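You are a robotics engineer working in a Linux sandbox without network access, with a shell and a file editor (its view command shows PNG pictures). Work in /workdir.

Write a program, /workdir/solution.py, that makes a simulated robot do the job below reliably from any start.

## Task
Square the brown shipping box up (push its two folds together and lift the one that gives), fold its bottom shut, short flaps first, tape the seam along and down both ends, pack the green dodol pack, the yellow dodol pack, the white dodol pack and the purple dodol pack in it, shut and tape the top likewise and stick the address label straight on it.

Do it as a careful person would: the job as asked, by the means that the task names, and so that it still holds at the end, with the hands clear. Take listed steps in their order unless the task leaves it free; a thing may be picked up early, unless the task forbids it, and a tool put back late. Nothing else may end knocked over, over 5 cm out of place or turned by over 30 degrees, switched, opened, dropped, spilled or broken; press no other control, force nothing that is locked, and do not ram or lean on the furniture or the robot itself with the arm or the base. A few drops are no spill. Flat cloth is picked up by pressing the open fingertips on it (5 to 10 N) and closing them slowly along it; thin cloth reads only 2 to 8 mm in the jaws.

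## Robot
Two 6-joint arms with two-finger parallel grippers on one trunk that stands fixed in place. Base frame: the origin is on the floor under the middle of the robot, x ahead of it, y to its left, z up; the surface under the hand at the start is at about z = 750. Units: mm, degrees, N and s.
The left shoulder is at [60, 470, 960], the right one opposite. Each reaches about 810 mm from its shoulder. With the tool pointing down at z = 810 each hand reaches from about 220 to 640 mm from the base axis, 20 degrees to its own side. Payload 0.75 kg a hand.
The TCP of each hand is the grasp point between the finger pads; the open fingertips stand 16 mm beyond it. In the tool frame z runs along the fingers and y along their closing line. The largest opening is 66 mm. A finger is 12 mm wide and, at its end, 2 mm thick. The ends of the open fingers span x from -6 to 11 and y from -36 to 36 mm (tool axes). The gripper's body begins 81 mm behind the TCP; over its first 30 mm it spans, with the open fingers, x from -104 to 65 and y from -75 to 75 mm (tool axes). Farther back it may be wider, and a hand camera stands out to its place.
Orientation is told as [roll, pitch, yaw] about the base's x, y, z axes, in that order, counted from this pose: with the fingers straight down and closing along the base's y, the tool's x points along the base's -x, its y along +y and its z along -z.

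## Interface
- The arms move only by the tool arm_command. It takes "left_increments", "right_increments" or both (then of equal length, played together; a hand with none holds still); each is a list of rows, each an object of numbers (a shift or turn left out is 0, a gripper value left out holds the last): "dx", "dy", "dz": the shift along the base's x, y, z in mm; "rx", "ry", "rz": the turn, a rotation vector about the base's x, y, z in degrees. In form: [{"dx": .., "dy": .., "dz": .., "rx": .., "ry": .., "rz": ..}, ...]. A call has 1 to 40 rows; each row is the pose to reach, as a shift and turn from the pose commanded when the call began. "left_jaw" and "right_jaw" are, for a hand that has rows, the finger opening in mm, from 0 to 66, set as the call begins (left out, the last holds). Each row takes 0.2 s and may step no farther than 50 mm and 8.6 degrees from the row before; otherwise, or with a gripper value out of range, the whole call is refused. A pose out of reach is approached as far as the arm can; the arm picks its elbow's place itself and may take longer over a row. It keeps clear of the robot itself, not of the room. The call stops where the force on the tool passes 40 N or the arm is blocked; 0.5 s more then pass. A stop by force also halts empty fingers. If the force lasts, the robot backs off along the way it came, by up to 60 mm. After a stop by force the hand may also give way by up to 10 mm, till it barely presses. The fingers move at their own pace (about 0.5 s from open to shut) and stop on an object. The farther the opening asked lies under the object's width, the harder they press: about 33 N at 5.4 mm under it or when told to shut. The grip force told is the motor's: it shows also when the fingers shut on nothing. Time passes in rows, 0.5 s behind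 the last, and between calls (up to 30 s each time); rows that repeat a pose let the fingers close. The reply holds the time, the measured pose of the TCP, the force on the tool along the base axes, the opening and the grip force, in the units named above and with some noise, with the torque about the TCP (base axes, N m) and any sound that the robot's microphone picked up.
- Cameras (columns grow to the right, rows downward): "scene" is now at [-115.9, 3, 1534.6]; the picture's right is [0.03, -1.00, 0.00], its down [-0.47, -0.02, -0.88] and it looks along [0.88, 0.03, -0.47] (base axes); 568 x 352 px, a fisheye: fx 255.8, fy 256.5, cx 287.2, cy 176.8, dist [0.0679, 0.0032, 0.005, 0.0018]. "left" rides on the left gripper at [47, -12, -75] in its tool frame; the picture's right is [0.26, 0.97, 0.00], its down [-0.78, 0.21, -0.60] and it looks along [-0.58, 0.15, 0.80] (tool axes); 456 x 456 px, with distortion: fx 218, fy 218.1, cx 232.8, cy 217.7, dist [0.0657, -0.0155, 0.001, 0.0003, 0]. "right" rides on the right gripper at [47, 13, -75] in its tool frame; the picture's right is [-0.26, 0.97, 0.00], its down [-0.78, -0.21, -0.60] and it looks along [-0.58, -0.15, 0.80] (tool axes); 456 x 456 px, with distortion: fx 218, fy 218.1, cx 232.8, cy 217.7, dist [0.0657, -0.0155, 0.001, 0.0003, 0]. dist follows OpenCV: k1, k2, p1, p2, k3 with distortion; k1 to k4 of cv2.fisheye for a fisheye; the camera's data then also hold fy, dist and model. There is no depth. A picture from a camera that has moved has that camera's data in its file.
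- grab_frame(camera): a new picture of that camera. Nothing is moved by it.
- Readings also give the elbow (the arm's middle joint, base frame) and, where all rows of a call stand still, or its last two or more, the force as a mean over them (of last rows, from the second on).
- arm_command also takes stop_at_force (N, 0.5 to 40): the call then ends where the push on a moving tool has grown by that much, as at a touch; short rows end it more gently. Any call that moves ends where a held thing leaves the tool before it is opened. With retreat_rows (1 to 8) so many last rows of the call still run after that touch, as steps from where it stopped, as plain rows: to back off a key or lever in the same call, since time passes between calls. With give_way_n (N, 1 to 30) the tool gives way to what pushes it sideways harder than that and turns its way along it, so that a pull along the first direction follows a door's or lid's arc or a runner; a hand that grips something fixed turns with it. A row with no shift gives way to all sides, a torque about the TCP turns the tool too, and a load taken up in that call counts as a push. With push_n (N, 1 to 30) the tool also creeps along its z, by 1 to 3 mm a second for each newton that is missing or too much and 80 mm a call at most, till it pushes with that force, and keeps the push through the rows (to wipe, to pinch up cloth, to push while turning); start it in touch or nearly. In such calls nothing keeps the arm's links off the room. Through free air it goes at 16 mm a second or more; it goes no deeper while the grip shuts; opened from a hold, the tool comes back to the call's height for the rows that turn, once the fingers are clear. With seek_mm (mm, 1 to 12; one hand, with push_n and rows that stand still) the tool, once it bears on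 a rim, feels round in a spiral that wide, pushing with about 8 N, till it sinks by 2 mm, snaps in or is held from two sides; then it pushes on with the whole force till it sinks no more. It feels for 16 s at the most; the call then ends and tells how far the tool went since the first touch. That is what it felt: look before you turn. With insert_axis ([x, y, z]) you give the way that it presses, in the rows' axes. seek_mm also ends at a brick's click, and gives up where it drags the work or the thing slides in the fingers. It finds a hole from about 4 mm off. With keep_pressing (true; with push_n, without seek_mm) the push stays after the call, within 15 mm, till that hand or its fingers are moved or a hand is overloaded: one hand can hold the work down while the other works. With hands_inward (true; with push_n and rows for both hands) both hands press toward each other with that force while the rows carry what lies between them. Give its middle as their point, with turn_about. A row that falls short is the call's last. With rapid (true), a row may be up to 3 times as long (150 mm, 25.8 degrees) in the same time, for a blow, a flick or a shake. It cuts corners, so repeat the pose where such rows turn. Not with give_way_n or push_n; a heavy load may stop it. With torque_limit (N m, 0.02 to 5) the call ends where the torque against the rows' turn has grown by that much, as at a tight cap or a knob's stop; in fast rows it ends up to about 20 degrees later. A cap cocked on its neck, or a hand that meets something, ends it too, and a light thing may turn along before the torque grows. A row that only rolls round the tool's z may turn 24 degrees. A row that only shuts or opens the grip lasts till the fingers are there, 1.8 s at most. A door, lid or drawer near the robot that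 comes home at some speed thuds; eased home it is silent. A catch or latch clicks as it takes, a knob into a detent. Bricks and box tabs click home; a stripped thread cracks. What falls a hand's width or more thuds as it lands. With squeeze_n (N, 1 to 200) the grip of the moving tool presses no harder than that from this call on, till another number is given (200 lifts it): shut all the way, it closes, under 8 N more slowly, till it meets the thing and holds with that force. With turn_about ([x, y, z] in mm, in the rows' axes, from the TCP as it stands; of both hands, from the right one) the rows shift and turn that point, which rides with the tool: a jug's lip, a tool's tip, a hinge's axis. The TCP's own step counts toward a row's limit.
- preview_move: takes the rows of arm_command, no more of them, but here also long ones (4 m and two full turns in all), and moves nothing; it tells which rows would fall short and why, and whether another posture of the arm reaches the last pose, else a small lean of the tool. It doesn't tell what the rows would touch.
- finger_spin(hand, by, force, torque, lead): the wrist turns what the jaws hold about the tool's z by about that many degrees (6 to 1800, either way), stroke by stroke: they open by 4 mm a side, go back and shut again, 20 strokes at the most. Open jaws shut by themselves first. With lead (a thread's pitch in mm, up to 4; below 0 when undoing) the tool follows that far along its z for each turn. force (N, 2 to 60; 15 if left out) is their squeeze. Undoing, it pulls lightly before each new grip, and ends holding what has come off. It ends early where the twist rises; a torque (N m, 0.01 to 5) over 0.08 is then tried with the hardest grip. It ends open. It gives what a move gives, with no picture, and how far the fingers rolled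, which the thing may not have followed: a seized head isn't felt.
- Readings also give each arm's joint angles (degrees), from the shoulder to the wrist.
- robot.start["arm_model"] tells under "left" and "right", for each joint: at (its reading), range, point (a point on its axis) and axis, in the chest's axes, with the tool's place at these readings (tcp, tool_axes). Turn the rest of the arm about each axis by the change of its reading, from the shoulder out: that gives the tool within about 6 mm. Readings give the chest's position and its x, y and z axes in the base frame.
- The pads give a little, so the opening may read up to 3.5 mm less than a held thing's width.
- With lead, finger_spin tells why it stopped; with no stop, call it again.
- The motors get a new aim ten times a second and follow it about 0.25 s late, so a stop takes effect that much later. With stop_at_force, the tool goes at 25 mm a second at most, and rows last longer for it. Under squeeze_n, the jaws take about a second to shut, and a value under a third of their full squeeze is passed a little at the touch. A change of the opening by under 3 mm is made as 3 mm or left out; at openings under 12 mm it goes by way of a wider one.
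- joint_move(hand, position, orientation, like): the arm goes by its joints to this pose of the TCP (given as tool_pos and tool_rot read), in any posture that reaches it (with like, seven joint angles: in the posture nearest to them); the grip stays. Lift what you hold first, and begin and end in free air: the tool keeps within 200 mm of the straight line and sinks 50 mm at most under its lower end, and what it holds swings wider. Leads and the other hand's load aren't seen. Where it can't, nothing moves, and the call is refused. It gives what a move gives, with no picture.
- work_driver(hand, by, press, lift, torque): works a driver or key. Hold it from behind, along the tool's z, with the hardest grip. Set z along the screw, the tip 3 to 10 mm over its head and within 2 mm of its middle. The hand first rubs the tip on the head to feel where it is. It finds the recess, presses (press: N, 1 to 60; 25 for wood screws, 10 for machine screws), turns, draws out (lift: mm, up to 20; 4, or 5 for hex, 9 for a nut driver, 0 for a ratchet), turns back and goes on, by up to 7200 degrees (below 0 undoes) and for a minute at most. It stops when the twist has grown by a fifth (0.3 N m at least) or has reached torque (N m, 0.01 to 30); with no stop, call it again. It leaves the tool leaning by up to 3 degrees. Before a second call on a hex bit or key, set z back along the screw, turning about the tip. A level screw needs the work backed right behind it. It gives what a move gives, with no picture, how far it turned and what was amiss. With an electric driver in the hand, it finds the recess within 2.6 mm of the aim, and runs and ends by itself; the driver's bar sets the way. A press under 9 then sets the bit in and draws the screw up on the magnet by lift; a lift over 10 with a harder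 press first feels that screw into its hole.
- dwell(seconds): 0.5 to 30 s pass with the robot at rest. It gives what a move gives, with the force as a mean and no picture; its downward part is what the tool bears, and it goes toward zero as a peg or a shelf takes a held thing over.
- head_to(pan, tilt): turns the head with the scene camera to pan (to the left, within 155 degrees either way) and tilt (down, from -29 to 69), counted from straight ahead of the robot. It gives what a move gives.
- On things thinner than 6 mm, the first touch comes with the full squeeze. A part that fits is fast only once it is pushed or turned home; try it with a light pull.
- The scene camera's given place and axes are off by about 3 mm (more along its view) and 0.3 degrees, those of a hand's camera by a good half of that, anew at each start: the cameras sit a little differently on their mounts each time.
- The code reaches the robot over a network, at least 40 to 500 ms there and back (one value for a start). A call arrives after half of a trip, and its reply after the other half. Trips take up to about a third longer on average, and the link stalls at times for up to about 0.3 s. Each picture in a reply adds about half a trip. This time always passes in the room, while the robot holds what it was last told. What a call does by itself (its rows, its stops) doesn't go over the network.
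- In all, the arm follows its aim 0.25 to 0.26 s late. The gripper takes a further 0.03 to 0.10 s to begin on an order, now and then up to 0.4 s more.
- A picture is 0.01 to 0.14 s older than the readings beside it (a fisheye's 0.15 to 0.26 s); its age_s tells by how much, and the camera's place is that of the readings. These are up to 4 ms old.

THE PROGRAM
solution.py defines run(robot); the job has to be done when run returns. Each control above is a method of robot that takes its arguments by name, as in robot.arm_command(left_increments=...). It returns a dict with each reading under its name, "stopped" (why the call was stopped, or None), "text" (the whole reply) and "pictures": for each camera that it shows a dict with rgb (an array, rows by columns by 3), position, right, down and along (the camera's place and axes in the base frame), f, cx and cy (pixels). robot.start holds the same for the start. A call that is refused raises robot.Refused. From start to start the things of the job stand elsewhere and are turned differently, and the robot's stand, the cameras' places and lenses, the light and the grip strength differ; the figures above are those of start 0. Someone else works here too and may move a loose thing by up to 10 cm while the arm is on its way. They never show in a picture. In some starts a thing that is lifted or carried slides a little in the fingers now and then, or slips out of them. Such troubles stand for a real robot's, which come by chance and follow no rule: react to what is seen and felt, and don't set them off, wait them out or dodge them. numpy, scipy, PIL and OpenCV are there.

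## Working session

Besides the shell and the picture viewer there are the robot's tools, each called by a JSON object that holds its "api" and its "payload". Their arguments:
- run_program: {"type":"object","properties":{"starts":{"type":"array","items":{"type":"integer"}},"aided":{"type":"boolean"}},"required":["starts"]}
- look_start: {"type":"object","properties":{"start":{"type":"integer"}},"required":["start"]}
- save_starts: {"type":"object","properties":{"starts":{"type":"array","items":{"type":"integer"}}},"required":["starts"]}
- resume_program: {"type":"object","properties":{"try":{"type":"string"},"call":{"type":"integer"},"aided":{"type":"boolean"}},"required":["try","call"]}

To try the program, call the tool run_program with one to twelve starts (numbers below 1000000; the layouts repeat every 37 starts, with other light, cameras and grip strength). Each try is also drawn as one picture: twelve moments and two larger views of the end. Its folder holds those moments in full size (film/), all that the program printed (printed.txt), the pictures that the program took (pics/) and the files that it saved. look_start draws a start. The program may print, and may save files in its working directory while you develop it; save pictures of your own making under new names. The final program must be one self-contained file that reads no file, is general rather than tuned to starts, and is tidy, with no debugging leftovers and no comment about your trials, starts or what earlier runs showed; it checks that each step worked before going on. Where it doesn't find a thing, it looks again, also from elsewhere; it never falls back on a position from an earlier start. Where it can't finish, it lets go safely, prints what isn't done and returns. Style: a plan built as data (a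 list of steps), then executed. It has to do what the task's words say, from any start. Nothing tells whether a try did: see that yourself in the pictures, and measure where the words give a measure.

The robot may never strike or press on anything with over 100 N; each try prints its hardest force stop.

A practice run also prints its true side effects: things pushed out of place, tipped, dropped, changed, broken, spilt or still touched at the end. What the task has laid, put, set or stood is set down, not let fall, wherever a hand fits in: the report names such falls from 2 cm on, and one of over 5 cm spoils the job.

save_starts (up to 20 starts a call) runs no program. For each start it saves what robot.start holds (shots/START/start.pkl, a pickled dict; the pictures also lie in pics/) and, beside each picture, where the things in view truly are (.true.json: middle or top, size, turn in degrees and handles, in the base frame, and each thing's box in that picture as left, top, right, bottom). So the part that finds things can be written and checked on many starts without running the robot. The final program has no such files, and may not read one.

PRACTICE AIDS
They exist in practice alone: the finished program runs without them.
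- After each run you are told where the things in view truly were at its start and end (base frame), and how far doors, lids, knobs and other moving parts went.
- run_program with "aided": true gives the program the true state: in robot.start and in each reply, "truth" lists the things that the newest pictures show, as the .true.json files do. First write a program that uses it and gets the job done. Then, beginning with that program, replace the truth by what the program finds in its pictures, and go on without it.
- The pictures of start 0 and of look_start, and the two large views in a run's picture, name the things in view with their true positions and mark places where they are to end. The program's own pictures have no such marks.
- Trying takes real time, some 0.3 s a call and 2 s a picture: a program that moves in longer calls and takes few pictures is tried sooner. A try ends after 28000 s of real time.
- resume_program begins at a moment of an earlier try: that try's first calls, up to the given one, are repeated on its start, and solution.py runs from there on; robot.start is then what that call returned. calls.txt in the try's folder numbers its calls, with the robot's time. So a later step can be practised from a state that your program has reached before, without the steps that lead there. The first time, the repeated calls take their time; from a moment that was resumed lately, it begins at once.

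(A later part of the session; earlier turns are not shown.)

```bash
cd /workdir; cat prog/50_world.py
```

```text
# ---------------------------------------------------------------- what the robot knows of the bench

WHOLE_BENCH, WHOLE_DECK, BENCH_DEPTH = (vec(490, -150, BENCH_Z), 560.0), (vec(0, 0, DECK_Z), 360.0), 460.0
MAP_PITCH = 3.0
BENCH_MAP = np.stack(np.meshgrid(np.arange(180, 740, MAP_PITCH), np.arange(-750, 500, MAP_PITCH), BENCH_Z,
                                 indexing="ij"), -1)[:, :, 0]
HEAD = {"pan": -12, "tilt": 52}
YAWS = dict({colour: np.arange(0, 180, 15) for colour in PACK_COLOURS},
            feeder=np.arange(-60, 61, 12), gun=np.arange(-180, 180, 12))


class World(Body):
    """The robot with its cameras, and where it last saw the things."""

    def __init__(self, robot):
        super().__init__(robot)
        start = {camera: View(picture) for camera, picture in robot.start["pictures"].items()}
        self.gains = {camera: view.gains for camera, view in start.items()}
        self.in_tool = {hand: inv(self[hand].read_T) @ start[hand].T for hand in SIDE}
        self.head_mount = np.eye(4)
        self.box, self.box_may_be, self.places, self.shapes = None, [], {}, dict(SHAPES)
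        self.near_edge, self.bare, self.walls, self.station = None, None, STAND, None

    @property
    def room(self):
        return self.walls + BENCH

    @property
    def bounds(self):
        """The room for work in which the fingertips may touch the bench."""
        return self.walls + BENCH.grown(-12)

    def look(self, camera):
        view = View(self.robot.grab_frame(camera=camera)["pictures"][camera], self.gains[camera])
        self.gains[camera], view.camera, view.given = view.gains, camera, view.T
        if camera in SIDE:
            view.read_q = self[camera].solve_reading(view.given @ inv(self.in_tool[camera]), self[camera].read_q)
        self.place_camera(view)
        view.hidden = (view.covered(self["left"].solids() + self["right"].solids()) > 0.1).astype(np.float32)
        return view

    def place_camera(self, view):
        if view.camera in SIDE:
            arm = self[view.camera]
            view.T = arm.tool(view.read_q + arm.offsets) @ self.in_tool[arm.hand] @ arm.mount
        else:
            view.T = view.given @ self.head_mount

    def things(self, *but):
        """The solids of all things that stand on the bench, but for the named ones."""
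        solids = self.box.solids() if self.box and "box" not in but else NOTHING
        for name, place in self.places.items():
            if name not in but + (self["left"].holds, self["right"].holds):
                solids = solids + self.shapes[name].at(place)
        return solids

    def go_to(self, hand, goal):
        arm, other = self[hand], self[OTHER[hand]]
        if arm.clearance([goal], arm.points(), other.solids()) < 6:
            if other.push.any() or other.holds:
                raise Failed("the hands are in each other's way")
            self.rest(other.hand)
        self.travel(hand, goal, self.things() + self.room)

    def rest(self, *hands):
        for hand in hands:
            if np.abs(self[hand].aim_q - REST).max() > 5:
                self.go_to(hand, REST)

    def viewpoint(self, hand, target, distance):
        """The nearest posture from which a hand's camera looks down on a point."""
        arm, found = self[hand], []
        home, obstacles = arm.shoulder - target, self.things() + self.room + self[OTHER[hand]].solids()
        for tilt, aside, roll in itertools.product((25, 40, 55), (0, -50, 50), (0, 60, -60, 120, -120, 180)):
            eye = target + lean(atan(home[1], home[0]) + aside, 180 - tilt) * distance
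            for q in arm.postures(camera_pose(arm, eye, target, roll)):
                if joint_margin(q) > 6 and arm.clearance([q], arm.points(), obstacles) > 26:
                    found.append((tilt + np.abs(q - arm.q).sum() / 8, q))
        if not found:
            raise Failed(f"the {hand} camera cannot get a view of {target.round()}")
        return min(found, key=lambda pair: pair[0])[1]

    def viewings(self, near, views):
        """The given pictures; then one with the free arms out of the way; then one from a hand."""
        yield views or [self.look("scene")]
        free = [hand for hand in SIDE if not self[hand].push.any()]
        self.rest(*free)
        yield [self.look("scene")]
        for hand in sorted(free, key=lambda h: norm(self[h].shoulder - near))[:1]:
            self.go_to(hand, self.viewpoint(hand, near, 380))
            yield [self.look(hand)]

    def seek(self, name, guesses, views):
        """Finds a thing near its last place, else anywhere. A guess is a shape, its last place and likely yaws.

        Gives the number of the guess that fits best, the place and the pictures that show it.
        """
        last = guesses[0][1]
        anywhere = [WHOLE_BENCH] + [WHOLE_DECK] * (name in PACK_COLOURS)
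        areas = anywhere if last is None else [None]
        for views in self.viewings(WHOLE_BENCH[0] if last is None else last[:3, 3], views):
            for area in areas:
                found = [locate(views, shape, *(area or (place[:3, 3], 130.0)), yaws, self.things(name), self.room)
                         for shape, place, yaws in guesses]
                best = int(np.argmax([score for score, _ in found]))
                if found[best][0]:
                    return best, found[best][1], views
            areas = [None] * (last is not None) + anywhere
        raise Failed(f"cannot find the {name}")

    def find(self, name, *views):
        self.places[name] = self.seek(name, [(self.shapes[name], self.places.get(name), YAWS[name])], views)[1]
        return self.places[name]

    def find_box(self, *views, like=()):
        """Finds the box as it was last, or like one of the given ones, and measures its loose creases."""
        boxes = list(like) or [self.box]
        guesses = [(box.shape(), box.place, yaw_of(box.place) + np.arange(-45, 46, 9)) for box in boxes]
        best, place, views = self.seek("box", guesses, views)
        box = boxes[best]

        def shaped(numbers):
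            return box.but(place=slid(place, numbers), square=numbers[3], flaps=numbers[4:])

        loose = np.r_[box.stance != "upright" and box.square > 5 and box.flaps.min() < 70,
                      (box.flaps < 70) & (box.stance != "lying")]
        numbers, _ = fit_edges(views, lambda p: shaped(p).solids(), np.r_[0, 0, 0, box.square, box.flaps],
                               np.r_[10, 10, 5, 0.01 + loose * vec(5, 8, 8, 8, 8)], self.things("box") + self.room,
                               (6, 4, 2, 1.5))
        self.box = shaped(numbers)
        return self.box

    def find_in_hand(self, hand, *views):
        """Measures how a held thing has slid and pivoted between the fingers."""
        arm = self[hand]
        numbers, counts = fit_edges(views, lambda p: arm.held.at(arm.T @ small_move(p)), np.zeros(6),
                                    (1.5, 8, 1.5, 5, 1, 5), self.things() + self.room, (16, 8, 4, 2))
        expected, fitting = counts.sum(0)
        if fitting < max(10, 0.3 * expected):
            raise Failed(f"cannot see how the {arm.holds} lies in the hand")
        arm.hold(arm.holds, small_move(numbers) @ arm.in_hand)

    def handy(self, paths, opening, name):
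        """A hand that has room and reach for one of these paths."""
        for needed, hand in itertools.product((15, 4), ("right", "left")):
            if self[hand].best_path(paths, hand_points(opening), self.things(name) + self.bounds, needed):
                return hand
        raise Failed(f"neither hand has room and reach at the {name}")

    def approach(self, hand, paths, opening=None, but="box", also=NOTHING):
        """Takes a hand to the start of the best path, unless it is near there; gives the path and whether it moved."""
        arm = self[hand]
        points = hand_points(arm.opening if opening is None else opening)
        found = arm.best_path(paths, points, self.things(but) + self.bounds + also, 1)
        if not found:
            raise Failed(f"the {hand} hand has no room or no reach at the {but}")
        path, q = found
        if opening is not None and abs(arm.opening - opening) > 2:
            self.grip(hand, opening)
        far = gap(arm.aim, arm.tool(q))[0] > 18 or np.abs(q - arm.aim_q).max() > 25
        if far:
            self.go_to(hand, q)
        return path, far

    def reach(self, name, paths_for, openings):
        """Approaches a thing with one or both hands and looks again from there, till it stays where it was."""
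        for looks in range(5):
            found = {hand: self.approach(hand, paths_for(hand), opening, name) for hand, opening in openings.items()}
            if looks and not any(far for _, far in found.values()):
                return {hand: path for hand, (path, _) in found.items()}
            views = [self.look(hand) for hand in openings]
            if name == "box":
                self.find_box(self.look("scene"), *views)
            else:
                self.find(name, *views)
        raise Failed(f"cannot keep track of the {name}")

    def find_bench(self, view):
        """Maps where the bench is bare, or bears one of the known things, and finds its near edge."""
        known = cv2.dilate(view.covered(self.things()), np.ones((5, 5)))
        blue, known = (sample(image, view.project(BENCH_MAP)) > 0.5 for image in (view.likeness("bench"), known))
        if blue.mean() < 0.1:
            raise Failed("cannot see the bench")
        x, y = BENCH_MAP[..., 0], BENCH_MAP[..., 1]
        self.near_edge, left_edge = x[blue.mean(1) > 0.25].min(), y[:, blue.mean(0) > 0.2].max()
        bare = cv2.medianBlur(np.uint8(blue | known), 5) * (x > self.near_edge) * (y < left_edge)
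        self.bare = cv2.distanceTransform(bare, cv2.DIST_L2, 5) * MAP_PITCH
        self.walls = STAND + block("wall", (self.near_edge + BENCH_DEPTH, -1500, 700), (1200, 900, 1100))

    def bare_round(self, points):
        """How far round each point the bench is free of unknown things."""
        return sample(self.bare, (points - BENCH_MAP[0, 0])[..., 1::-1] / MAP_PITCH)


def survey(world):
    """Takes the arms out of the way and finds all things."""
    world.call("head_to", **HEAD)
    for hand in SIDE:
        world.swing(hand, world[hand].q)
        world.travel(hand, REST, world.room + block("unknown", (220, -900, 700), (800, 600, 840)))
    view = world.look("scene")
    world.find_bench(view)
    box = Box("lying", None, square=2.0)
    world.box = box.but(place=world.seek("box", [(box.shape(), None, np.arange(-135, -44, 9))], [view])[1])
    for name in ("feeder", "gun", "green", "purple", "yellow", "white"):
        world.find(name, view)


def calibration_postures(world, arm, count):
    """Postures as unlike each other as can be from which a hand's camera sees the flat box."""
    rng, found, target = np.random.default_rng(1), [], world.box.place[:3, 3]
    obstacles, points = world.things() + world.room, hand_points(WIDE_OPEN)
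    for _ in range(1500):
        eye = rng.uniform((200, -120, 950), (600, 420, 1200)) * (1, SIDE[arm.hand], 1)
        if 290 < norm(eye - target) < 600 and unit(eye - target)[2] > 0.5:
            found += [q for q in arm.postures(camera_pose(arm, eye, target, rng.uniform(-180, 180)))[:1]
                      if joint_margin(q) > 8 and q[4] > 20 and abs(q[3]) < 110
                      and arm.clearance([q], points, obstacles) > 55]
    chosen = found[:1]
    while 0 < len(chosen) < count:
        chosen.append(max(found, key=lambda q: min(norm((q - c) * (2, 2, 2, 1, 1.5, 0.5)) for c in chosen)))
    return sorted(chosen, key=lambda q: q[5])


def fit_calibration(world, views):
    """Fits the arms' errors, the cameras' mounts and the things' places to the outlines in all pictures."""
    shapes = [world.box.shape()] + [world.shapes[name] for name in world.places]
    places = [world.box.place] + list(world.places.values())
    arm_spread = [1, 1, 1, 1.5, 1.5, 1.5] + [2.5] * 3 + [0.17, 0.17, 0.17, 1.7, 1.7, 3.5]
    spread = np.r_[0.3, 0.3, 0.3, 3, 3, 6, arm_spread * 2, [10, 10, 2] * len(places)]

    def cameras(numbers):
        world.head_mount = small_move(numbers[:6])
        for arm, own in zip(world.arms.values(), numbers[6:36].reshape(2, -1)):
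            arm.adjust(own[:6], own[6:9], small_move(own[9:]))
        for view in views:
            world.place_camera(view)

    def moved(numbers):
        return [slid(place, own) for place, own in zip(places, numbers[36:].reshape(-1, 3))]

    def model(numbers):
        return sum((shape.at(place) for shape, place in zip(shapes, moved(numbers))), NOTHING)

    numbers, _ = fit_edges(views, lambda p: shapes[0].at(moved(p)[0]), np.zeros(39), spread[:39],
                           world.things("box") + BENCH, (40, 20, 10, 5), cameras)
    numbers, counts = fit_edges(views, model, np.zeros(len(spread)), spread, BENCH, (6, 3, 1.5), cameras,
                                np.r_[numbers, np.tile(numbers[36:], len(places) - 1)])
    world.box.place, *others = moved(numbers)
    world.places = dict(zip(world.places, others))
    return counts[:, 1] / np.maximum(counts[:, 0], 1)


def calibrate(world):
    """Measures how far the arms and cameras truly lie from their readings."""
    world.rest(*SIDE)
    views = [world.look("scene")]
    world.find_box(*views)
    for hand in SIDE:
        for q in calibration_postures(world, world[hand], 8):
            world.go_to(hand, q)
            views.append(world.look(hand))
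        world.rest(hand)
    views.append(world.look("scene"))
    fits = fit_calibration(world, views)
    if np.sort(fits)[2] < 0.5 or min(fits[0], fits[-1]) < 0.6:
        raise Failed("the pictures of the flat box do not agree")
    world.find_bench(views[-1])
```

```bash
cd /workdir; cat prog/60_paths.py
```

```text
# ---------------------------------------------------------------- the hands' paths
# Where there is a choice, a list of paths is given.

def sliding(place, goal, spots, force):
    """Two fingertips press on a thing at one of these spots and draw it over the bench."""
    paths = []
    for spot, (tilt, bearing), side in itertools.product(spots, ((0, 0), (20, -90), (20, 90), (30, -40), (30, 40)), (1, -1)):
        start = touching(tool_axes(lean(bearing, tilt), side * lean(bearing + 90, 90)), apply(place, spot), TIP)
        end = goal @ inv(place) @ start
        push = 2 * unit(end[:3, 3] - start[:3, 3] + 1e-6) - force * UP
        paths.append(dict(come=[raised(start, 45), raised(start, 6)], press=[(start, push * UP)],
                          draw=[(blend(start, end, 0.1), push), (end, push)], leave=[end, raised(end, 45)]))
    return paths


def squaring(box, shift, hand):
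    """The hands push the two folds together and lift them, well past square, as the creases spring back.

    Meanwhile the box goes to the left by `shift`.
    """
    def path(turn, flatter, camera_in):
        def at(angle, tip, squeeze, share=1.0, lift=0.0):
            half = (LENGTH * cos(tip) + WIDTH * cos(angle - tip)) / 2
            left, right = vec(-half, 0, 4.5 + LENGTH * sin(tip)), vec(half, 0, 6 + WIDTH * sin(angle - tip))
            slack = (unit(right - left) if squeeze >= 0 else X) * (min(angle / 23, 3) - squeeze)
            if hand == "left":
                tilt = np.interp(angle, (0, 70, 112, 140), (30, 45, 45, 35 + flatter))
                T = touching(tool_axes(lean(turn, tilt), -lean(turn, 90)), left - slack, (3, -3, 12))
            else:
                tilt = np.interp(angle, (0, 70, 112, 140), (12, -3, -3, 25)) + flatter + 6 * (not camera_in)
                T = touching(tool_axes(lean(180, tilt), Y if camera_in else -Y), right + slack,
                             (14.5 if camera_in else -9, 0, 5))
            return box.place @ shifted(T, (-share * shift, 0, lift))

        start = box.square
        return dict(come=[at(start, 0, -12, 0, 60), at(start, 0, -12, 0, 15)],
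                    grip=[at(start, 0, -12, 0), at(start, 0, 8, 0)],
                    lift=[at(start + t * (112 - start), 25 * t, 8, t) for t in np.linspace(0, 1, 13)[1:]],
                    overbend=[at(124, 38, 8), at(136, 50, 8)],
                    ease=[at(124, 38, 8), at(112, 25, 8), at(100, 12, 4), at(92, 4, 0)],
                    leave=[at(92, 2, -20), at(92, 2, -25, lift=60)])

    if hand == "left":
        return [path(turn, flatter, True) for turn in (0, -15, 15) for flatter in (0, 12)]
    return [path(0, flatter, camera_in) for camera_in in (True, False) for flatter in (0, 12)]


def standing_up(box, goal):
    """The upper bottom flap of the lying box is pinched, and the box swung up to stand on its top flaps."""
    half = HALF_HEIGHT[0] + FLAP

    def carried(pitch, share, lift):
        height = half * sin(pitch) + (WIDTH / 2 + BOARD) * cos(pitch) + lift
        return raised(blend(box.place, goal, share), height) @ pose(rot(X, -pitch))

    paths = []
    for slant, side in itertools.product((24, 10, 35), (1, -1)):
        hold = pose(tool_axes(lean(90 + slant, 90), side * UP),
                    (WIDTH / 2 * cos(box.square), 22 - half, WIDTH / 2 * sin(box.square) + BOARD / 2))
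        grasp, end = box.middle @ inv(pose(box.frame[:3, :3])) @ hold, carried(90, 1, 0) @ hold
        paths.append(dict(come=[pitched(grasp, apply(grasp, TIP) - 55 * box.place[:3, 1], 10)], grasp=[grasp],
                          lift=[raised(grasp, 30)],
                          carry=[carried(90 * t, t, 30) @ hold for t in np.linspace(0, 1, 8)[1:]], put=[end],
                          leave=[raised(end, 55)]))
    return paths


def on_flap(wall, angle, radius, sideways=0.0):
    """In the lid's frame: a point on the outside of an upper flap, and the direction that pushes the flap shut."""
    out = OUTWARD[wall]
    hinge = out * (WIDTH, LENGTH)[wall % 2] / 2 + UP * (HALF_HEIGHT[wall] - HALF_HEIGHT[0] - BOARD)
    face = out * cos(angle) + UP * sin(angle)
    return hinge + radius * (UP * cos(angle) - out * sin(angle)) + BOARD * face + sideways * (X, Y)[wall % 2], -face


def turning(box, goal):
    """A long flap of the standing box is pinched, and the box lifted a little and set down anew."""
    paths = []
    for wall, slant, side, half_turn in itertools.product((RIGHT, LEFT), (0, 20, -20), (1, -1), (0, 180)):
        point, inward = on_flap(wall, box.flaps[wall], FLAP - 16)
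        down = cross(X, inward) * np.sign(cross(inward, X)[2])
        grasp = box.lid @ pose(tool_axes(down * cos(slant) + X * sin(slant), side * inward), point + inward * BOARD / 2)
        hold, end = inv(box.place) @ grasp, goal @ pose(rot(UP, half_turn))
        if abs(wrap(yaw_of(end) - yaw_of(box.place))) < 120:
            paths.append(dict(come=[raised(grasp, 60)], grasp=[grasp], lift=[raised(grasp, 20)],
                              carry=[raised(blend(box.place, end, t) @ hold, 20) for t in (0.25, 0.5, 0.75, 1)],
                              put=[end @ hold], leave=[raised(end @ hold, 55)]))
    return paths


def folding(box, wall, angle, radius, tilt, force=0.0, off=0.0, sideways=0.0, camera_out=True):
    """Fingertips side by side push on a flap, leaning toward the box's middle by `tilt`."""
    point, inward = on_flap(wall, angle, radius, sideways)
    R = tool_axes(-OUTWARD[wall] * sin(tilt) - UP * cos(tilt), cross(OUTWARD[wall], UP) * (1 if camera_out else -1))
    return box.lid @ touching(R, point - inward * (off + 7.5 * abs(R[:, 0] @ inward)), TIP), box.lid[:3, :3] @ inward * force


def overbending(box, hand):
    """A short flap of the empty box is bent far in, so that it stays level afterwards."""
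    wall = NEAR if hand == "left" else FAR

    def at(angle, force=0.0, off=0.0):
        tilt = np.interp(angle, (0, 70, 90, 130, 152), (50, 30, 25, 15, 10 if hand == "left" else 4))
        return folding(box, wall, angle, np.interp(angle, (0, 70, 150), (55, 54, 56)), tilt, force, off,
                       camera_out=hand == "left")

    start = min(box.flaps[wall], 70) - 5
    return [dict(come=[raised(at(start, off=25)[0], 50), at(start, off=25)],
                 fold=[at(a, a / 45) for a in np.linspace(start, 153, 12)],
                 leave=[at(130, off=3), at(110, off=6), at(85, off=10), raised(at(85, off=10)[0], 110)])]


def pressing(box, hand, point, tilt, turn=0.0, roll=0.0, finger=0, force=0.0, camera_out=True):
    """Open fingertips press on the lid; `finger` is 1 to place the far one at the point, 0 for their middle."""
    s, side = SIDE[hand], 1 if camera_out else -1
    R = rot(UP, turn) @ rot(Y, roll) @ tool_axes(lean(-90 * s, tilt), side * s * X)
    return box.lid @ touching(R, point, TIP + side * vec(7.5, 34 * s * finger, 0)), -force * UP


def straddling(box, tilt=35, turn=62, roll=0, force=0.0, height=0.0):
    """The left hand with its far fingertip on the left flap; turned by 62 degrees it has one on each flap."""
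    return pressing(box, "left", (-11, 31, height), tilt, turn, roll, 1, force)


def holding_seam(box):
    """The left hand holds both long flaps down, makes way for the gun, and then steadies the box behind it."""
    def behind(height, force=0.0):
        return pressing(box, "left", (45, 8, height), 50, 25, force=force)

    return dict(over=[straddling(box, height=50), straddling(box, height=10)],
                hold=[straddling(box, force=26 if box.stance == "upright" else 17)],
                leave=[straddling(box), straddling(box, height=15), pressing(box, "left", (10, 90, 40), 50, 30)],
                steady=[behind(25), behind(0), behind(0, 20)], free=[behind(0), behind(30), behind(70)])


def shutting_long(box, hand):
    """A long flap is pushed shut. While the right hand holds its flap, the left one swings a finger over the seam."""
    wall = LEFT if hand == "left" else RIGHT
    start, packed = min(box.flaps[wall], 60), box.stance == "upright"

    def path(first_tilt, last_tilt, holding_tilt, camera_out):
        def at(angle, off=0.0):
            return folding(box, wall, angle, np.interp(angle, (35, 80), (66 if packed else 50, 55)),
                           np.interp(angle, (0, 90), (first_tilt, last_tilt)), max(angle, 0) * (off == 0) / 8.5,
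                           off, np.interp(angle, (50, 90), (0 if packed else -45, -45)), camera_out)

        legs = dict(come=[raised(at(start, 25)[0], 60), at(start, 25)], fold=[at(a) for a in np.linspace(start, 90, 9)])
        if hand == "left":
            return dict(legs, swing=[straddling(box, *turned, 7) for turned in ((45, 0, 8), (40, 30, 10), (35, 60, 10))],
                        hold=holding_seam(box)["hold"])
        hold = pressing(box, hand, (-45, -38 if holding_tilt > 50 else -48, 0), holding_tilt, force=12, camera_out=camera_out)
        return dict(legs, hold=[hold], leave=[hold[0], backed(raised(hold[0], 6), 10), backed(raised(hold[0], 30), 70)])

    options = [path(60, 45, 55, True), path(45, 45, 48, True)]
    return options + ([path(42, 38, 40, False)] if hand == "right" else [])


def shutting_short(box, hand):
    """The short flaps of the packed box: the right hand folds the far one, then holds both under its fingertips."""
    if hand == "left":
        def near(angle, force=0.0, off=0.0):
            return folding(box, NEAR, angle, 55, 48, force, off, 25, camera_out=False)

        start = min(box.flaps[NEAR], 60)
        return [dict(come=[raised(near(start, off=25)[0], 60), near(start, off=25)],
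                     fold=[near(a, a / 15) for a in np.linspace(start, 100, 8)],
                     leave=[near(90, off=10), near(60, off=30), raised(near(0, off=25)[0], 60)])]

    def path(turn):
        def far(angle, radius=58, force=0.0, off=0.0):
            point, inward = on_flap(FAR, angle, radius, -50 + 33 * sin(turn))
            return (box.lid @ touching(tool_axes(-UP, lean(turn, 90)), point - inward * off, TIP + 33 * Y),
                    box.lid[:3, :3] @ inward * force)

        start = min(box.flaps[FAR], 60)
        return dict(come=[raised(far(start, off=17)[0], 60), far(start, off=17)],
                    fold=[far(a, force=a / 13) for a in np.linspace(start, 90, 8)], span=[far(90, 77, 10, -2.5)],
                    press=[far(90, 77, 20, -11)], leave=[far(90, 77, off=7), far(90, 77, off=105)])

    return [path(turn) for turn in (0, 8, 15)]


def flaring(box, hand):
    """The long flaps are bent outward from within, to make room for the hand."""
    s = SIDE[hand]

    def path(turn):
        def at(across, height):
            R = rot(UP, turn) @ tool_axes(lean(-90 * s, 20), -s * X)
            return box.lid @ touching(R, (-45, s * (across - 20 * abs(sin(turn))), height), (0, 0, 16))

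        return dict(come=[at(55, 115)], enter=[at(50, 95), at(50, 53)], bend=[at(80, 43), at(103, 29)],
                    leave=[at(70, 67), at(80, 120)])

    return [path(turn) for turn in (0, 10, -10, 20, -20)]


def flipping(box, landing, hand):
    """Two opposite corners are clasped between open fingers, and the box is rolled over about that diagonal."""
    s, corner = SIDE[hand], vec(LENGTH / 2 + BOARD, -WIDTH / 2 - BOARD, 0)
    diagonal, bearing = unit(corner), 45 - 90 * s

    def at(frame, pitch, off=0.0, force=0.0):
        inward = lean(bearing, 90)
        R = tool_axes(lean(bearing, 90 - pitch), cross(inward, UP))
        depth = WIDE_OPEN / 2 - off - 7.5 * abs(sin(pitch))
        return frame @ touching(R, inward * depth - s * corner, TIP), frame[:3, :3] @ diagonal * s * force

    def aloft(roll, height, yaw=-50):
        return level(392, -50, height, yaw) @ pose(rot(diagonal, roll))

    start = raised(box.middle, -17)
    end = raised(Box("upright", landing).middle, 18) @ pose(rot(X, 180))
    return [dict(come=[at(raised(start, 70), pitch, 55), at(start, pitch, 55), at(start, pitch, 12)],
                 clasp=[at(start, pitch), at(start, pitch, force=9)], lift=[at(raised(start, 48), pitch, force=9)],
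                 rise=[at(aloft(0, 960, -47), pitch, force=9), at(aloft(0, 1010), 0, force=9)],
                 roll=[at(aloft(roll, 1010), 0, force=9) for roll in range(15, 181, 15)],
                 lower=[at(raised(blend(aloft(180, end[2, 3]), end, 0.5), 100), -40, force=9),
                        at(raised(end, 20), -45, force=9)],
                 put=[at(raised(end, -4), -45, force=9)],
                 leave=[at(end, -45), at(end, -45, 50), at(raised(end, 120), -45, 60)]) for pitch in (45, 55, 30)]


# The gun's handle is gripped with the hand leaning toward the roll, so that the handle's end bears on the hand.
GUN_GRASP = pose(tool_axes(lean(0, 36), -Y), (-52, -18, 25))


def taking_gun(place):
    return [dict(come=[raised(T, 75)], grasp=[T], lift=[raised(T, 25), raised(T, 75)])
            for askew in (0, 5, -5, 10, -10) for T in [place @ pose(rot(UP, askew) @ GUN_GRASP[:3, :3], GUN_GRASP[:3, 3])]]


def putting_gun(place, in_hand):
    return [dict(come=[raised(T, 75)], lower=[raised(T, 25)], put=[raised(T, -3)], leave=[raised(T, 75)])
            for turn in (0, 5, -5, 10, -10) for T in [slid(place, (0, 0, turn)) @ inv(in_hand)]]


def taping(box, gun):
    """The roller goes up the far wall, along the seam and down the near wall; `gun` is its pose in the hand."""
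    end, radius = LENGTH / 2 + BOARD, 10.0

    def at(x, z, tilt, push=(0, 0), y=0):
        R = rot(Y, -tilt) @ np.column_stack([-UP, X, -Y])
        return box.lid @ touching(R, (x, y, z), ROLLER) @ inv(gun), box.lid[:3, :3] @ vec(push[0], 0, push[1])

    wall, low = end + radius, -44 if box.stance == "upright" else -52
    return dict(come=[at(150, 40, 0, y=-130), at(150, -20, 0), at(145, low, 0)],
                up=[at(wall + 6, low, 0), at(wall, low, 0), at(wall, low, 0, (-3, 0)), at(wall, low, 0, (-3, 0)),
                    at(wall, -10, 0, (-3, 0)), at(wall, -2, 0, (-2, 0)), at(125, 8, 0), at(122, 20, 0), at(103, 20, 0)],
                begin=[at(103, radius, 0), at(103, radius, 0, (0, -8)), at(103, radius, 0, (0, -8)),
                       at(35, radius, 10, (0, -8))],
                along=[at(-40, radius, 36, (0, -9)), at(-80, radius, 46, (0, -9))],
                down=[at(-end, radius, 52, (0, -9))]
                + [at(-end - radius * sin(a), radius * cos(a), 55, (force * sin(a), -force * cos(a)))
                   for a, force in ((30, 6), (60, 4), (90, 3))]
                + [at(-wall, -8, 57, (3.5, 0)), at(-wall, -56, 57, (3.5, 0))],
                cut=[at(-wall, -56, 45, (3, 0)), at(-wall - 2, -56, 35, (3, 0)), at(-150, -56, 35)],
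                leave=[at(-160, 20, 20, y=-30), at(-160, 60, 20, y=-160)])


def pack_grasp(tilt, ahead):
    """The tool in the frame of a pack that it grips across its width."""
    return pose(tool_axes(lean(0, tilt), Y), (ahead, 0, 30))


def taking_pack(place, grasp):
    return [dict(come=[backed(T, 70)], grasp=[T], lift=[raised(T, 12), backed(raised(T, 25), 40)])
            for half_turn in (0, 180) for T in [place @ pose(rot(UP, half_turn)) @ grasp]]


def putting_pack(place, grasp):
    return [dict(come=[backed(raised(T, 25), 40)], enter=[raised(T, 12)], put=[raised(T, -2)], leave=[backed(T, 70)])
            for half_turn in (0, 180) for T in [place @ pose(rot(UP, half_turn)) @ grasp]]


# Where the packs go in the box: along the seam, the layer, and how the hand leans and grips for that place.
SLOTS = dict(zip(PACK_COLOURS, ((58, 0, 25, -15), (-35, 0, 10, 15), (58, 1, 25, -15), (-35, 1, 10, 15))))


def slot_place(box, name):
    return box.middle @ pose(None, (SLOTS[name][0], 0, SLOTS[name][1] * PACK_SIZE[2] - HALF_HEIGHT[1] + 1.5))


def packing(box, name, grasp):
    """A held pack is lowered into its place between the flaps."""
    end = slot_place(box, name) @ grasp
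    over = box.lid @ pose(tool_axes(lean(0, 25), Y), (-35, 0, 130))
    way = [blend(over, end, 0.5)] if SLOTS[name][0] > 0 else [raised(end, box.lid[2, 3] + 60 - end[2, 3])]
    return [dict(come=[over], enter=way + [backed(end, 12)], put=[raised(end, -2)],
                 leave=[backed(end, 12)] + way + [over])]


LABEL_SPOT, LABEL_DABS = pose(None, (0, 36, 0)), (30, 12, -6, -22, -38, 40)
LABEL_DROOP = pose(None, (-33, 0, 0)) @ pose(rot(Y, 8)) @ pose(None, (33, 0, 0))


def label_grasp(slant, side):
    """The tool in the frame of the label that it pinches by its near end."""
    return touching(tool_axes(lean(slant, 90), side * UP), (-33, 0, 0), TIP)


def pitched(T, point, pitch):
    """A tool pose pointed down by `pitch` more, with its fingertips at `point`."""
    return touching(rot(cross(UP, T[:3, 2]), pitch) @ T[:3, :3], point, TIP)


def taking_label(feeder, grasp):
    """The label is pinched where it stands out from the feeder, and peeled off."""
    T = feeder @ LABEL_ON_FEEDER @ grasp
    tip, ahead = apply(T, TIP), T[:3, 2]
    return dict(come=[pitched(T, tip - 52 * ahead + 18 * UP, 20)], grasp=[pitched(T, tip, 20)],
                peel=[pitched(T, tip + 25 * UP, 10), pitched(T, tip - 22 * ahead + 90 * UP, 10)])


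def laying_label(box, grasp):
    """The label is laid on the lid, its far end first."""
    T = box.lid @ LABEL_SPOT @ grasp
    tip, ahead = apply(T, TIP), T[:3, 2]

    def at(forward, height, pitch=27):
        return pitched(T, tip + forward * ahead + height * UP, pitch)

    return dict(come=[at(15, 95, 30), at(15, 60, 30)], lay=[at(15, 44, 30), at(7, 28, 28), at(2, 14), at(0, 5)],
                ease=[at(0, 9)], leave=[at(-22, 9)], away=[at(-65, 45)])


def dabbing(box, spots):
    """Two fingertips press the label down at these places along it."""
    def path(R):
        def at(x, height, force=0.0):
            return box.lid @ LABEL_SPOT @ touching(R, (x, 0, height), TIP), -force * UP

        return dict(come=[at(spots[0], 60)], press=[at(spots[0], 10), at(spots[0], 0), at(spots[0], 0, 8)],
                    dab=[place for x in spots for place in (at(x, 10), at(x, 0), at(x, 0, 8), at(x, 0, 8), at(x, 10))],
                    leave=[at(spots[-1], 60)])

    return [path(tool_axes(lean(bearing, tilt), side * lean(bearing + 90, 90)))
            for tilt, bearing in ((0, 0), (20, 90), (20, -90), (35, 90), (35, -90)) for side in (1, -1)]
```

```bash
cd /workdir; cat prog/70_room.py prog/90_run.py prog/95_debug.py prog/96_devrun.py
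```

```text
# ---------------------------------------------------------------- making room on the bench

# Places for the box at which both hands can do all their work.
STATIONS = [level(x, y, BENCH_Z, -26) for x, y in ((385, -40), (370, -45), (370, -60), (355, -65), (355, -90))]
FLARED = vec(-20, 0, -20, 0)
PACK_OPENING, PINCH_OPENING, GUN_OPENING, LABEL_OPENING, DAB_OPENING = 61.0, 40.0, 46.0, 24.0, 36.0
GRIP_WIDTHS = dict(dict.fromkeys(PACK_COLOURS, 47.5), gun=22.0)
SQUARING_OPENINGS, SHORT_OPENINGS = {"left": 0.0, "right": WIDE_OPEN}, {"left": 30.0, "right": WIDE_OPEN}
BOTH_OPEN = dict.fromkeys(SIDE, WIDE_OPEN)


def crosswise(station):
    """Where the box stands with a short flap toward each hand."""
    return level(station[0, 3] - 10, station[1, 3] - 30, BENCH_Z, -90)


def landing(station):
    return level(station[0, 3], station[1, 3] - 45, BENCH_Z, -120)


def swept(points, places):
    """The points near the bench that something passes on its way through these places."""
    cloud = np.concatenate([apply(T, points) for T in along(places, 20, 8)])
    return np.unique(np.round(cloud[cloud[:, 2] < BENCH_Z + 110] / 6) * 6, axis=0)


def box_zone(box, *places):
    return swept(box.shape().points(20), places)


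def station_zone(station):
    """What the box and the hands pass, near the bench, from the box's standing up till it is packed."""
    box = Box("bottom up", station)
    return np.concatenate([box_zone(box, crosswise(station), station),
                           box_zone(Box("upright", station), landing(station), station)]
                          + [swept(hand_points(WIDE_OPEN), whole(flipping(box, landing(station), hand)[0]))
                             for hand in SIDE])


def choose_station(world):
    """Picks the first station at which the box, the hands and the gun keep clear of the feeder and the gun's place."""
    gun = GUN.at(inv(GUN_GRASP)).points()
    for station in STATIONS:
        box = Box("upright", station, flaps=FLARED)
        zone = np.concatenate([station_zone(station), swept(gun, whole(taping(box, inv(GUN_GRASP))))]
                              + [swept(hand_points(WIDE_OPEN), whole(shutting_long(box, hand)[0])) for hand in SIDE])
        if world.things("box", *PACK_COLOURS).clearance(zone) > 22:
            world.station = station
            return
    raise Failed("there is no room on the bench to stand the box up")


def plan_squaring(world):
    """Where the flat box is to lie for both hands to reach its folds, and how far it goes left as it is squared."""
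    box, fixed = world.box, world.things("box")
    outline = box.shape().points(30)
    moves = [(0, 0, 0)] + list(itertools.product(range(-60, 41, 20), range(-20, 181, 20), range(-10, 51, 10)))
    for move in sorted(moves, key=lambda m: norm(vec(*m) * (1, 1, 2))):
        start = box.but(place=slid(box.place, move))
        points = apply(start.place, outline)
        if any(move) and (start.place[0, 3] < world.near_edge + 130 or fixed.clearance(points) < 20
                          or world.bare_round(points[points[:, 0] > world.near_edge + 10]).min() <= 0):
            continue
        # After a slide, which is never exact, the left hand needs some reach to spare.
        spare = start.but(place=shifted(start.place, vec(8, -16, 0) * any(move)))
        for shift in range(0, 126, 25):
            squared = Box("lying", start.place @ pose(None, -shift * X))
            if (any(world["left"].courses(whole(path), 8) for path in squaring(spare, shift, "left")[:2])
                    and all(world[hand].best_path(squaring(start, shift, hand), hand_points(opening), fixed, 12)
                            for hand, opening in SQUARING_OPENINGS.items())
                    and fixed.clearance(box_zone(squared, squared.place, crosswise(world.station))) > 20
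                    and world["right"].best_path(standing_up(squared, crosswise(world.station)),
                                                 hand_points(PINCH_OPENING), world.bounds, 14)):
                return start.place, shift
    raise Failed("the hands cannot get at the folds of the flat box")


def waiting_place(world, hand):
    """A free place on the robot's deck, where a pack can wait while the box needs the bench."""
    for y, x in itertools.product((80, 210), (60, -40)):
        place = level(x, y * SIDE[hand], DECK_Z, -90 * SIDE[hand])
        if world.things().clearance(SHAPES["white"].at(place).points()) > 20:
            return place
    raise Failed("there is no room to put a pack aside")


def plan_taking(world, names, grasps, goal_paths):
    """A pack, a hand and a grasp with which it can be taken and then brought along `goal_paths`; or None."""
    for needed, hand, grasp, name in itertools.product((8, 4), SIDE, grasps, names):
        arm, obstacles = world[hand], world.things(name) + world.bounds
        if (arm.best_path(taking_pack(world.places[name], grasp), hand_points(PACK_OPENING), obstacles, needed)
                and any(arm.courses(whole(path), 6) for path in goal_paths(hand, grasp))):
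            return name, hand, grasp
    return None


def freer_place(world, name):
    """A place nearby, with more room round it, to which a pack can be drawn."""
    place, others, points = world.places[name], world.things(name), SHAPES[name].points()
    goals = [shifted(place, 55 * lean(bearing, 90)) for bearing in (180, 155, 205, 130, 230)]
    goals = [goal for goal in goals if world.bare_round(apply(goal, points)).min() > 10]
    if not goals:
        raise Failed(f"no hand can take the {name} pack")
    return max(goals, key=lambda goal: others.clearance(apply(goal, points), 40))


def plan_labelling(world):
    """Where the shut box is to stand, which hand is to take the label, and with what grasp."""
    feeder, fixed, points = world.places["feeder"], world.things("box"), hand_points(LABEL_OPENING)
    moves = itertools.product(range(-40, 41, 20), range(-160, 1, 20), (0, -12, 12))
    for move in sorted(moves, key=lambda m: norm(vec(*m) * (1, 1, 2))):
        box = world.box.but(place=slid(world.box.place, move)) if any(move) else world.box
        outline = box.solids().points(40)
        if any(move) and (fixed.clearance(outline) < 30 or world.bare_round(outline).min() <= 0):
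            continue
        spare = 10 * any(move)
        for slant, hand, side in itertools.product((0, -20, 20), SIDE, (1, -1)):
            arm, helper, grasp = world[hand], world[OTHER[hand]], label_grasp(slant, side)
            laying = laying_label(box, grasp)
            if (arm.best_path([taking_label(feeder, grasp)], points, box.solids() + world.bounds, 8 + spare)
                    and arm.best_path([laying], points, fixed + world.bounds, 8 + spare)
                    and helper.best_path(dabbing(box, LABEL_DABS[:1]), hand_points(DAB_OPENING),
                                         fixed + hand_solids(LABEL_OPENING).at(laying["ease"][0]), 12)):
                return box.place, hand, grasp
    raise Failed("neither hand can bring the label onto the box")


# ---------------------------------------------------------------- the plan

# Each step is a task and its actions. A step that goes wrong is begun anew, from what the cameras then show.
PLAN = [
    ("find the things", survey),
    ("measure the arms' errors", calibrate, choose_station),
    ("put the packs aside", put_aside),
    ("square the box up", square_up),
    ("stand the box bottom up", stand_up),
    ("fold the bottom's short flaps", fold_short_flaps),
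    ("shut and tape the bottom", shut_bottom, tape),
    ("turn the box over", turn_over),
    ("open the top wide", open_wide),
    *[(f"pack the {name} pack", functools.partial(pack, name=name)) for name in PACK_COLOURS],
    ("shut and tape the top", shut_top, tape),
    ("stick the label on", stick_label),
]
ATTEMPTS = 5


def carry_out(world, task, actions):
    """Tries a step till it has worked; tells whether it has."""
    world.box_may_be = []
    for attempt in range(ATTEMPTS):
        try:
            if attempt:
                take_stock(world)
            for action in actions:
                action(world)
            return True
        except Failed as trouble:
            print(f"Trying to {task}: {trouble}.")
    return False


def run(robot):
    world = World(robot)
    for number, (task, *actions) in enumerate(PLAN):
        if not carry_out(world, task, actions):
            with contextlib.suppress(Failed):
                let_go(world)
            print("Not done:", "; ".join(task for task, *_ in PLAN[number:]))
            return
    print("The box is packed, taped and labelled.")


# ---------------------------------------------------------------- development only
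import pickle, sys, time, traceback, os
np.set_printoptions(precision=1, suppress=True, linewidth=200)
TRUTH, RECORD, OFFLINE = {}, [], False


class Recorder:
    def __init__(self, robot):
        self.robot, self.Refused, self.start = robot, robot.Refused, robot.start
        self.note("start", {}, robot.start)

    def note(self, name, arguments, reply):
        TRUTH.update({x["name"].replace("brown shipping box", "box"): dict(x, call=len(RECORD)) for x in reply.get("truth", [])})
        if OFFLINE: RECORD.append(None); return
        r = dict(reply)
        r["pictures"] = {c: dict(p, rgb=cv2.imencode(".png", np.asarray(p["rgb"]))[1]) for c, p in reply.get("pictures", {}).items()}
        RECORD.append(None)
        with open("record.pkl", "ab") as f: pickle.dump((name, {k: v for k, v in arguments.items() if "increments" not in k}, r), f)

    def __getattr__(self, name):
        def call(**arguments):
            try: reply = getattr(self.robot, name)(**arguments)
            except self.Refused as e:
                self.note(name, arguments, {"refused": str(e)}); raise
            self.note(name, arguments, reply)
            return reply
        return call


def true_place(name):
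    x = TRUTH.get({"gun": "red tape gun", "feeder": "address label"}.get(name, name + " dodol pack"))
    if x is None: return None
    if name == "feeder": return level(*x["centre"][:2], 825, x["yaw"] + 90) @ inv(LABEL_ON_FEEDER)
    return level(*x["centre"][:2], x["foot_top_z"][0], x["yaw"])


def true_box():
    """pose of the box's own frame (z toward its top), its square angle and flaps, from the newest truth"""
    parts = {k: x for k, x in TRUTH.items() if k == "box" or k.startswith("box ") and "now" in x}
    if not parts: return None
    newest = max(x["call"] for x in parts.values())
    square = 2
    walls = [(x["call"], 180 - x["now"] if "back" in k else x["now"]) for k, x in parts.items() if "wall" in k]
    if walls: square = max(walls)[1]
    flaps = np.zeros((2, 4)); M = box_solids(square, OPEN, OPEN).middles; P, Q = [], []
    for w, n in enumerate(("front", "right", "back", "left")):
        x = parts.get("box %s wall" % n if w else "box")
        if x and x["call"] == newest: P.append(M[w]); Q.append(x["centre"])
        for e, s in ((0, -1), (1, 1)):
            x = parts.get("box %s %s flap" % (n, ("bottom", "top")[e]))
            if x: flaps[e, w] = x["now"]
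            if x and x["call"] == newest: P.append(M[w] + UP * s * HALF_HEIGHT[w]); Q.append(x["pivot"])
    P, Q = np.array(P), np.array(Q, float)
    if len(P) < 3 or np.linalg.svd(P - P.mean(0))[1][1] < 20: return None
    R = Rotation.align_vectors(Q - Q.mean(0), P - P.mean(0))[0].as_matrix()
    return pose(R, Q.mean(0) - R @ P.mean(0)), square, flaps


def place_error(A, B, period=360):
    return "-" if B is None else "%.1f %.1f %.1f" % (*(A[:2, 3] - B[:2, 3]), wrap(yaw_of(A) - yaw_of(B), period))


def box_report(world):
    t = true_box(); B = world.box
    if B is None: return ""
    s = "box %s %.0f %.0f %.0f sq %.0f %s" % (B.stance[0], *B.place[:2, 3], yaw_of(B.place), B.square, B.flaps.round().astype(int))
    if t is None: return s
    T, square, flaps = t; D = inv(B.middle) @ T; own = T[:3, :3].T @ B.middle[:3, :3]
    end = int(own[2, 2] > 0); N = np.array([-Y, -X, Y, X]); order = [int(np.argmax(N @ own @ n)) for n in N]
    e = inv(B.place)[:3, :3] @ (B.middle[:3, 3] - T[:3, 3])
    return s + " TRUE sq %.0f %s err %.1f %.1f %.1f yaw %.1f tilt %.0f" % (square, flaps[end][order].round().astype(int), *e, wrap(yaw_of(B.middle) - yaw_of(T), 180), acos(abs(D[2, 2]))) + (" low %s" % flaps[1 - end].round().astype(int) if np.abs(flaps[1 - end] - 90 * (B.stance == "upright")).max() > 4 else "")


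def save_state(world, index):
    if OFFLINE: return
    state = {k: v for k, v in vars(world).items() if k not in ("robot", "reply")}
    with open("state%02d.pkl" % index, "wb") as f: Pickler(f).dump((len(RECORD), state, dict(TRUTH)))


class Pickler(pickle.Pickler):
    def persistent_id(self, x):
        if isinstance(x, type) and x.__name__ in ("Arm", "Chain", "Box", "Solids", "View", "Layout"): return x.__name__


class Unpickler(pickle.Unpickler):
    def persistent_load(self, name): return globals()[name]


def load_state(world, path):
    with open(path, "rb") as f: calls, state, truth = Unpickler(f).load()
    vars(world).update(state); TRUTH.update({k: dict(x, call=-1) for k, x in truth.items()})
    return calls




def run(robot):
    world = World(Recorder(robot))
    if STATE: load_state(world, STATE)
    look = World.find_box
    def find_box(self, *a, **k):
        try: return look(self, *a, **k)
        finally:
            if VERBOSE: print("   ", len(RECORD) - 1, box_report(self))
    World.find_box = find_box
    find = World.find
    def find_thing(self, name, *a):
        T = find(self, name, *a); P = true_place(name)
        if VERBOSE and self.station is not None and P is not None and (norm(T[:2, 3] - P[:2, 3]) > 7 or abs(wrap(yaw_of(T) - yaw_of(P), 180)) > 3): print("   ", len(RECORD) - 1, name, place_error(T, P, 180))
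        return T
    World.find = find_thing
    in_hand = World.find_in_hand
    def find_in_hand(self, hand, *a):
        H = self[hand].in_hand; in_hand(self, hand, *a); D = self[hand].in_hand @ inv(H)
        if VERBOSE: print("   ", len(RECORD) - 1, "in hand", self[hand].holds, rotvec(D[:3, :3]), D[:3, 3])
    World.find_in_hand = find_in_hand
    try:
        if "before" in globals(): before(world)
        for index, (task, *actions) in list(enumerate(PLAN))[FIRST:UPTO]:
            t = time.process_time(); world.box_may_be = []
            for attempt in range(TRIES):
                try:
                    if attempt: take_stock(world)
                    for action in actions: action(world)
                    break
                except Failed as e:
                    print("FAILED", len(RECORD) - 1, e, [f.name for f in traceback.extract_tb(e.__traceback__)[1:]], " ".join(s[7:] for s in world.sounds).replace("rip", "r")); save_state(world, 80 + index); world.sounds.clear()
                    for c in ("scene", "left", "right"): world.look(c)
                    print("   ", box_report(world))
            else: return
            if VERBOSE or attempt or world.sounds or index % 5 == 4: print(index, task, "call", len(RECORD) - 1, "t %.0f" % world.reply["time_s"], " ".join(s[7:] for s in world.sounds).replace("rip", "r"))
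            world.sounds.clear(); save_state(world, index + 1)
        if "after" in globals(): after(world)
    except Exception: traceback.print_exc(file=sys.stdout)
```

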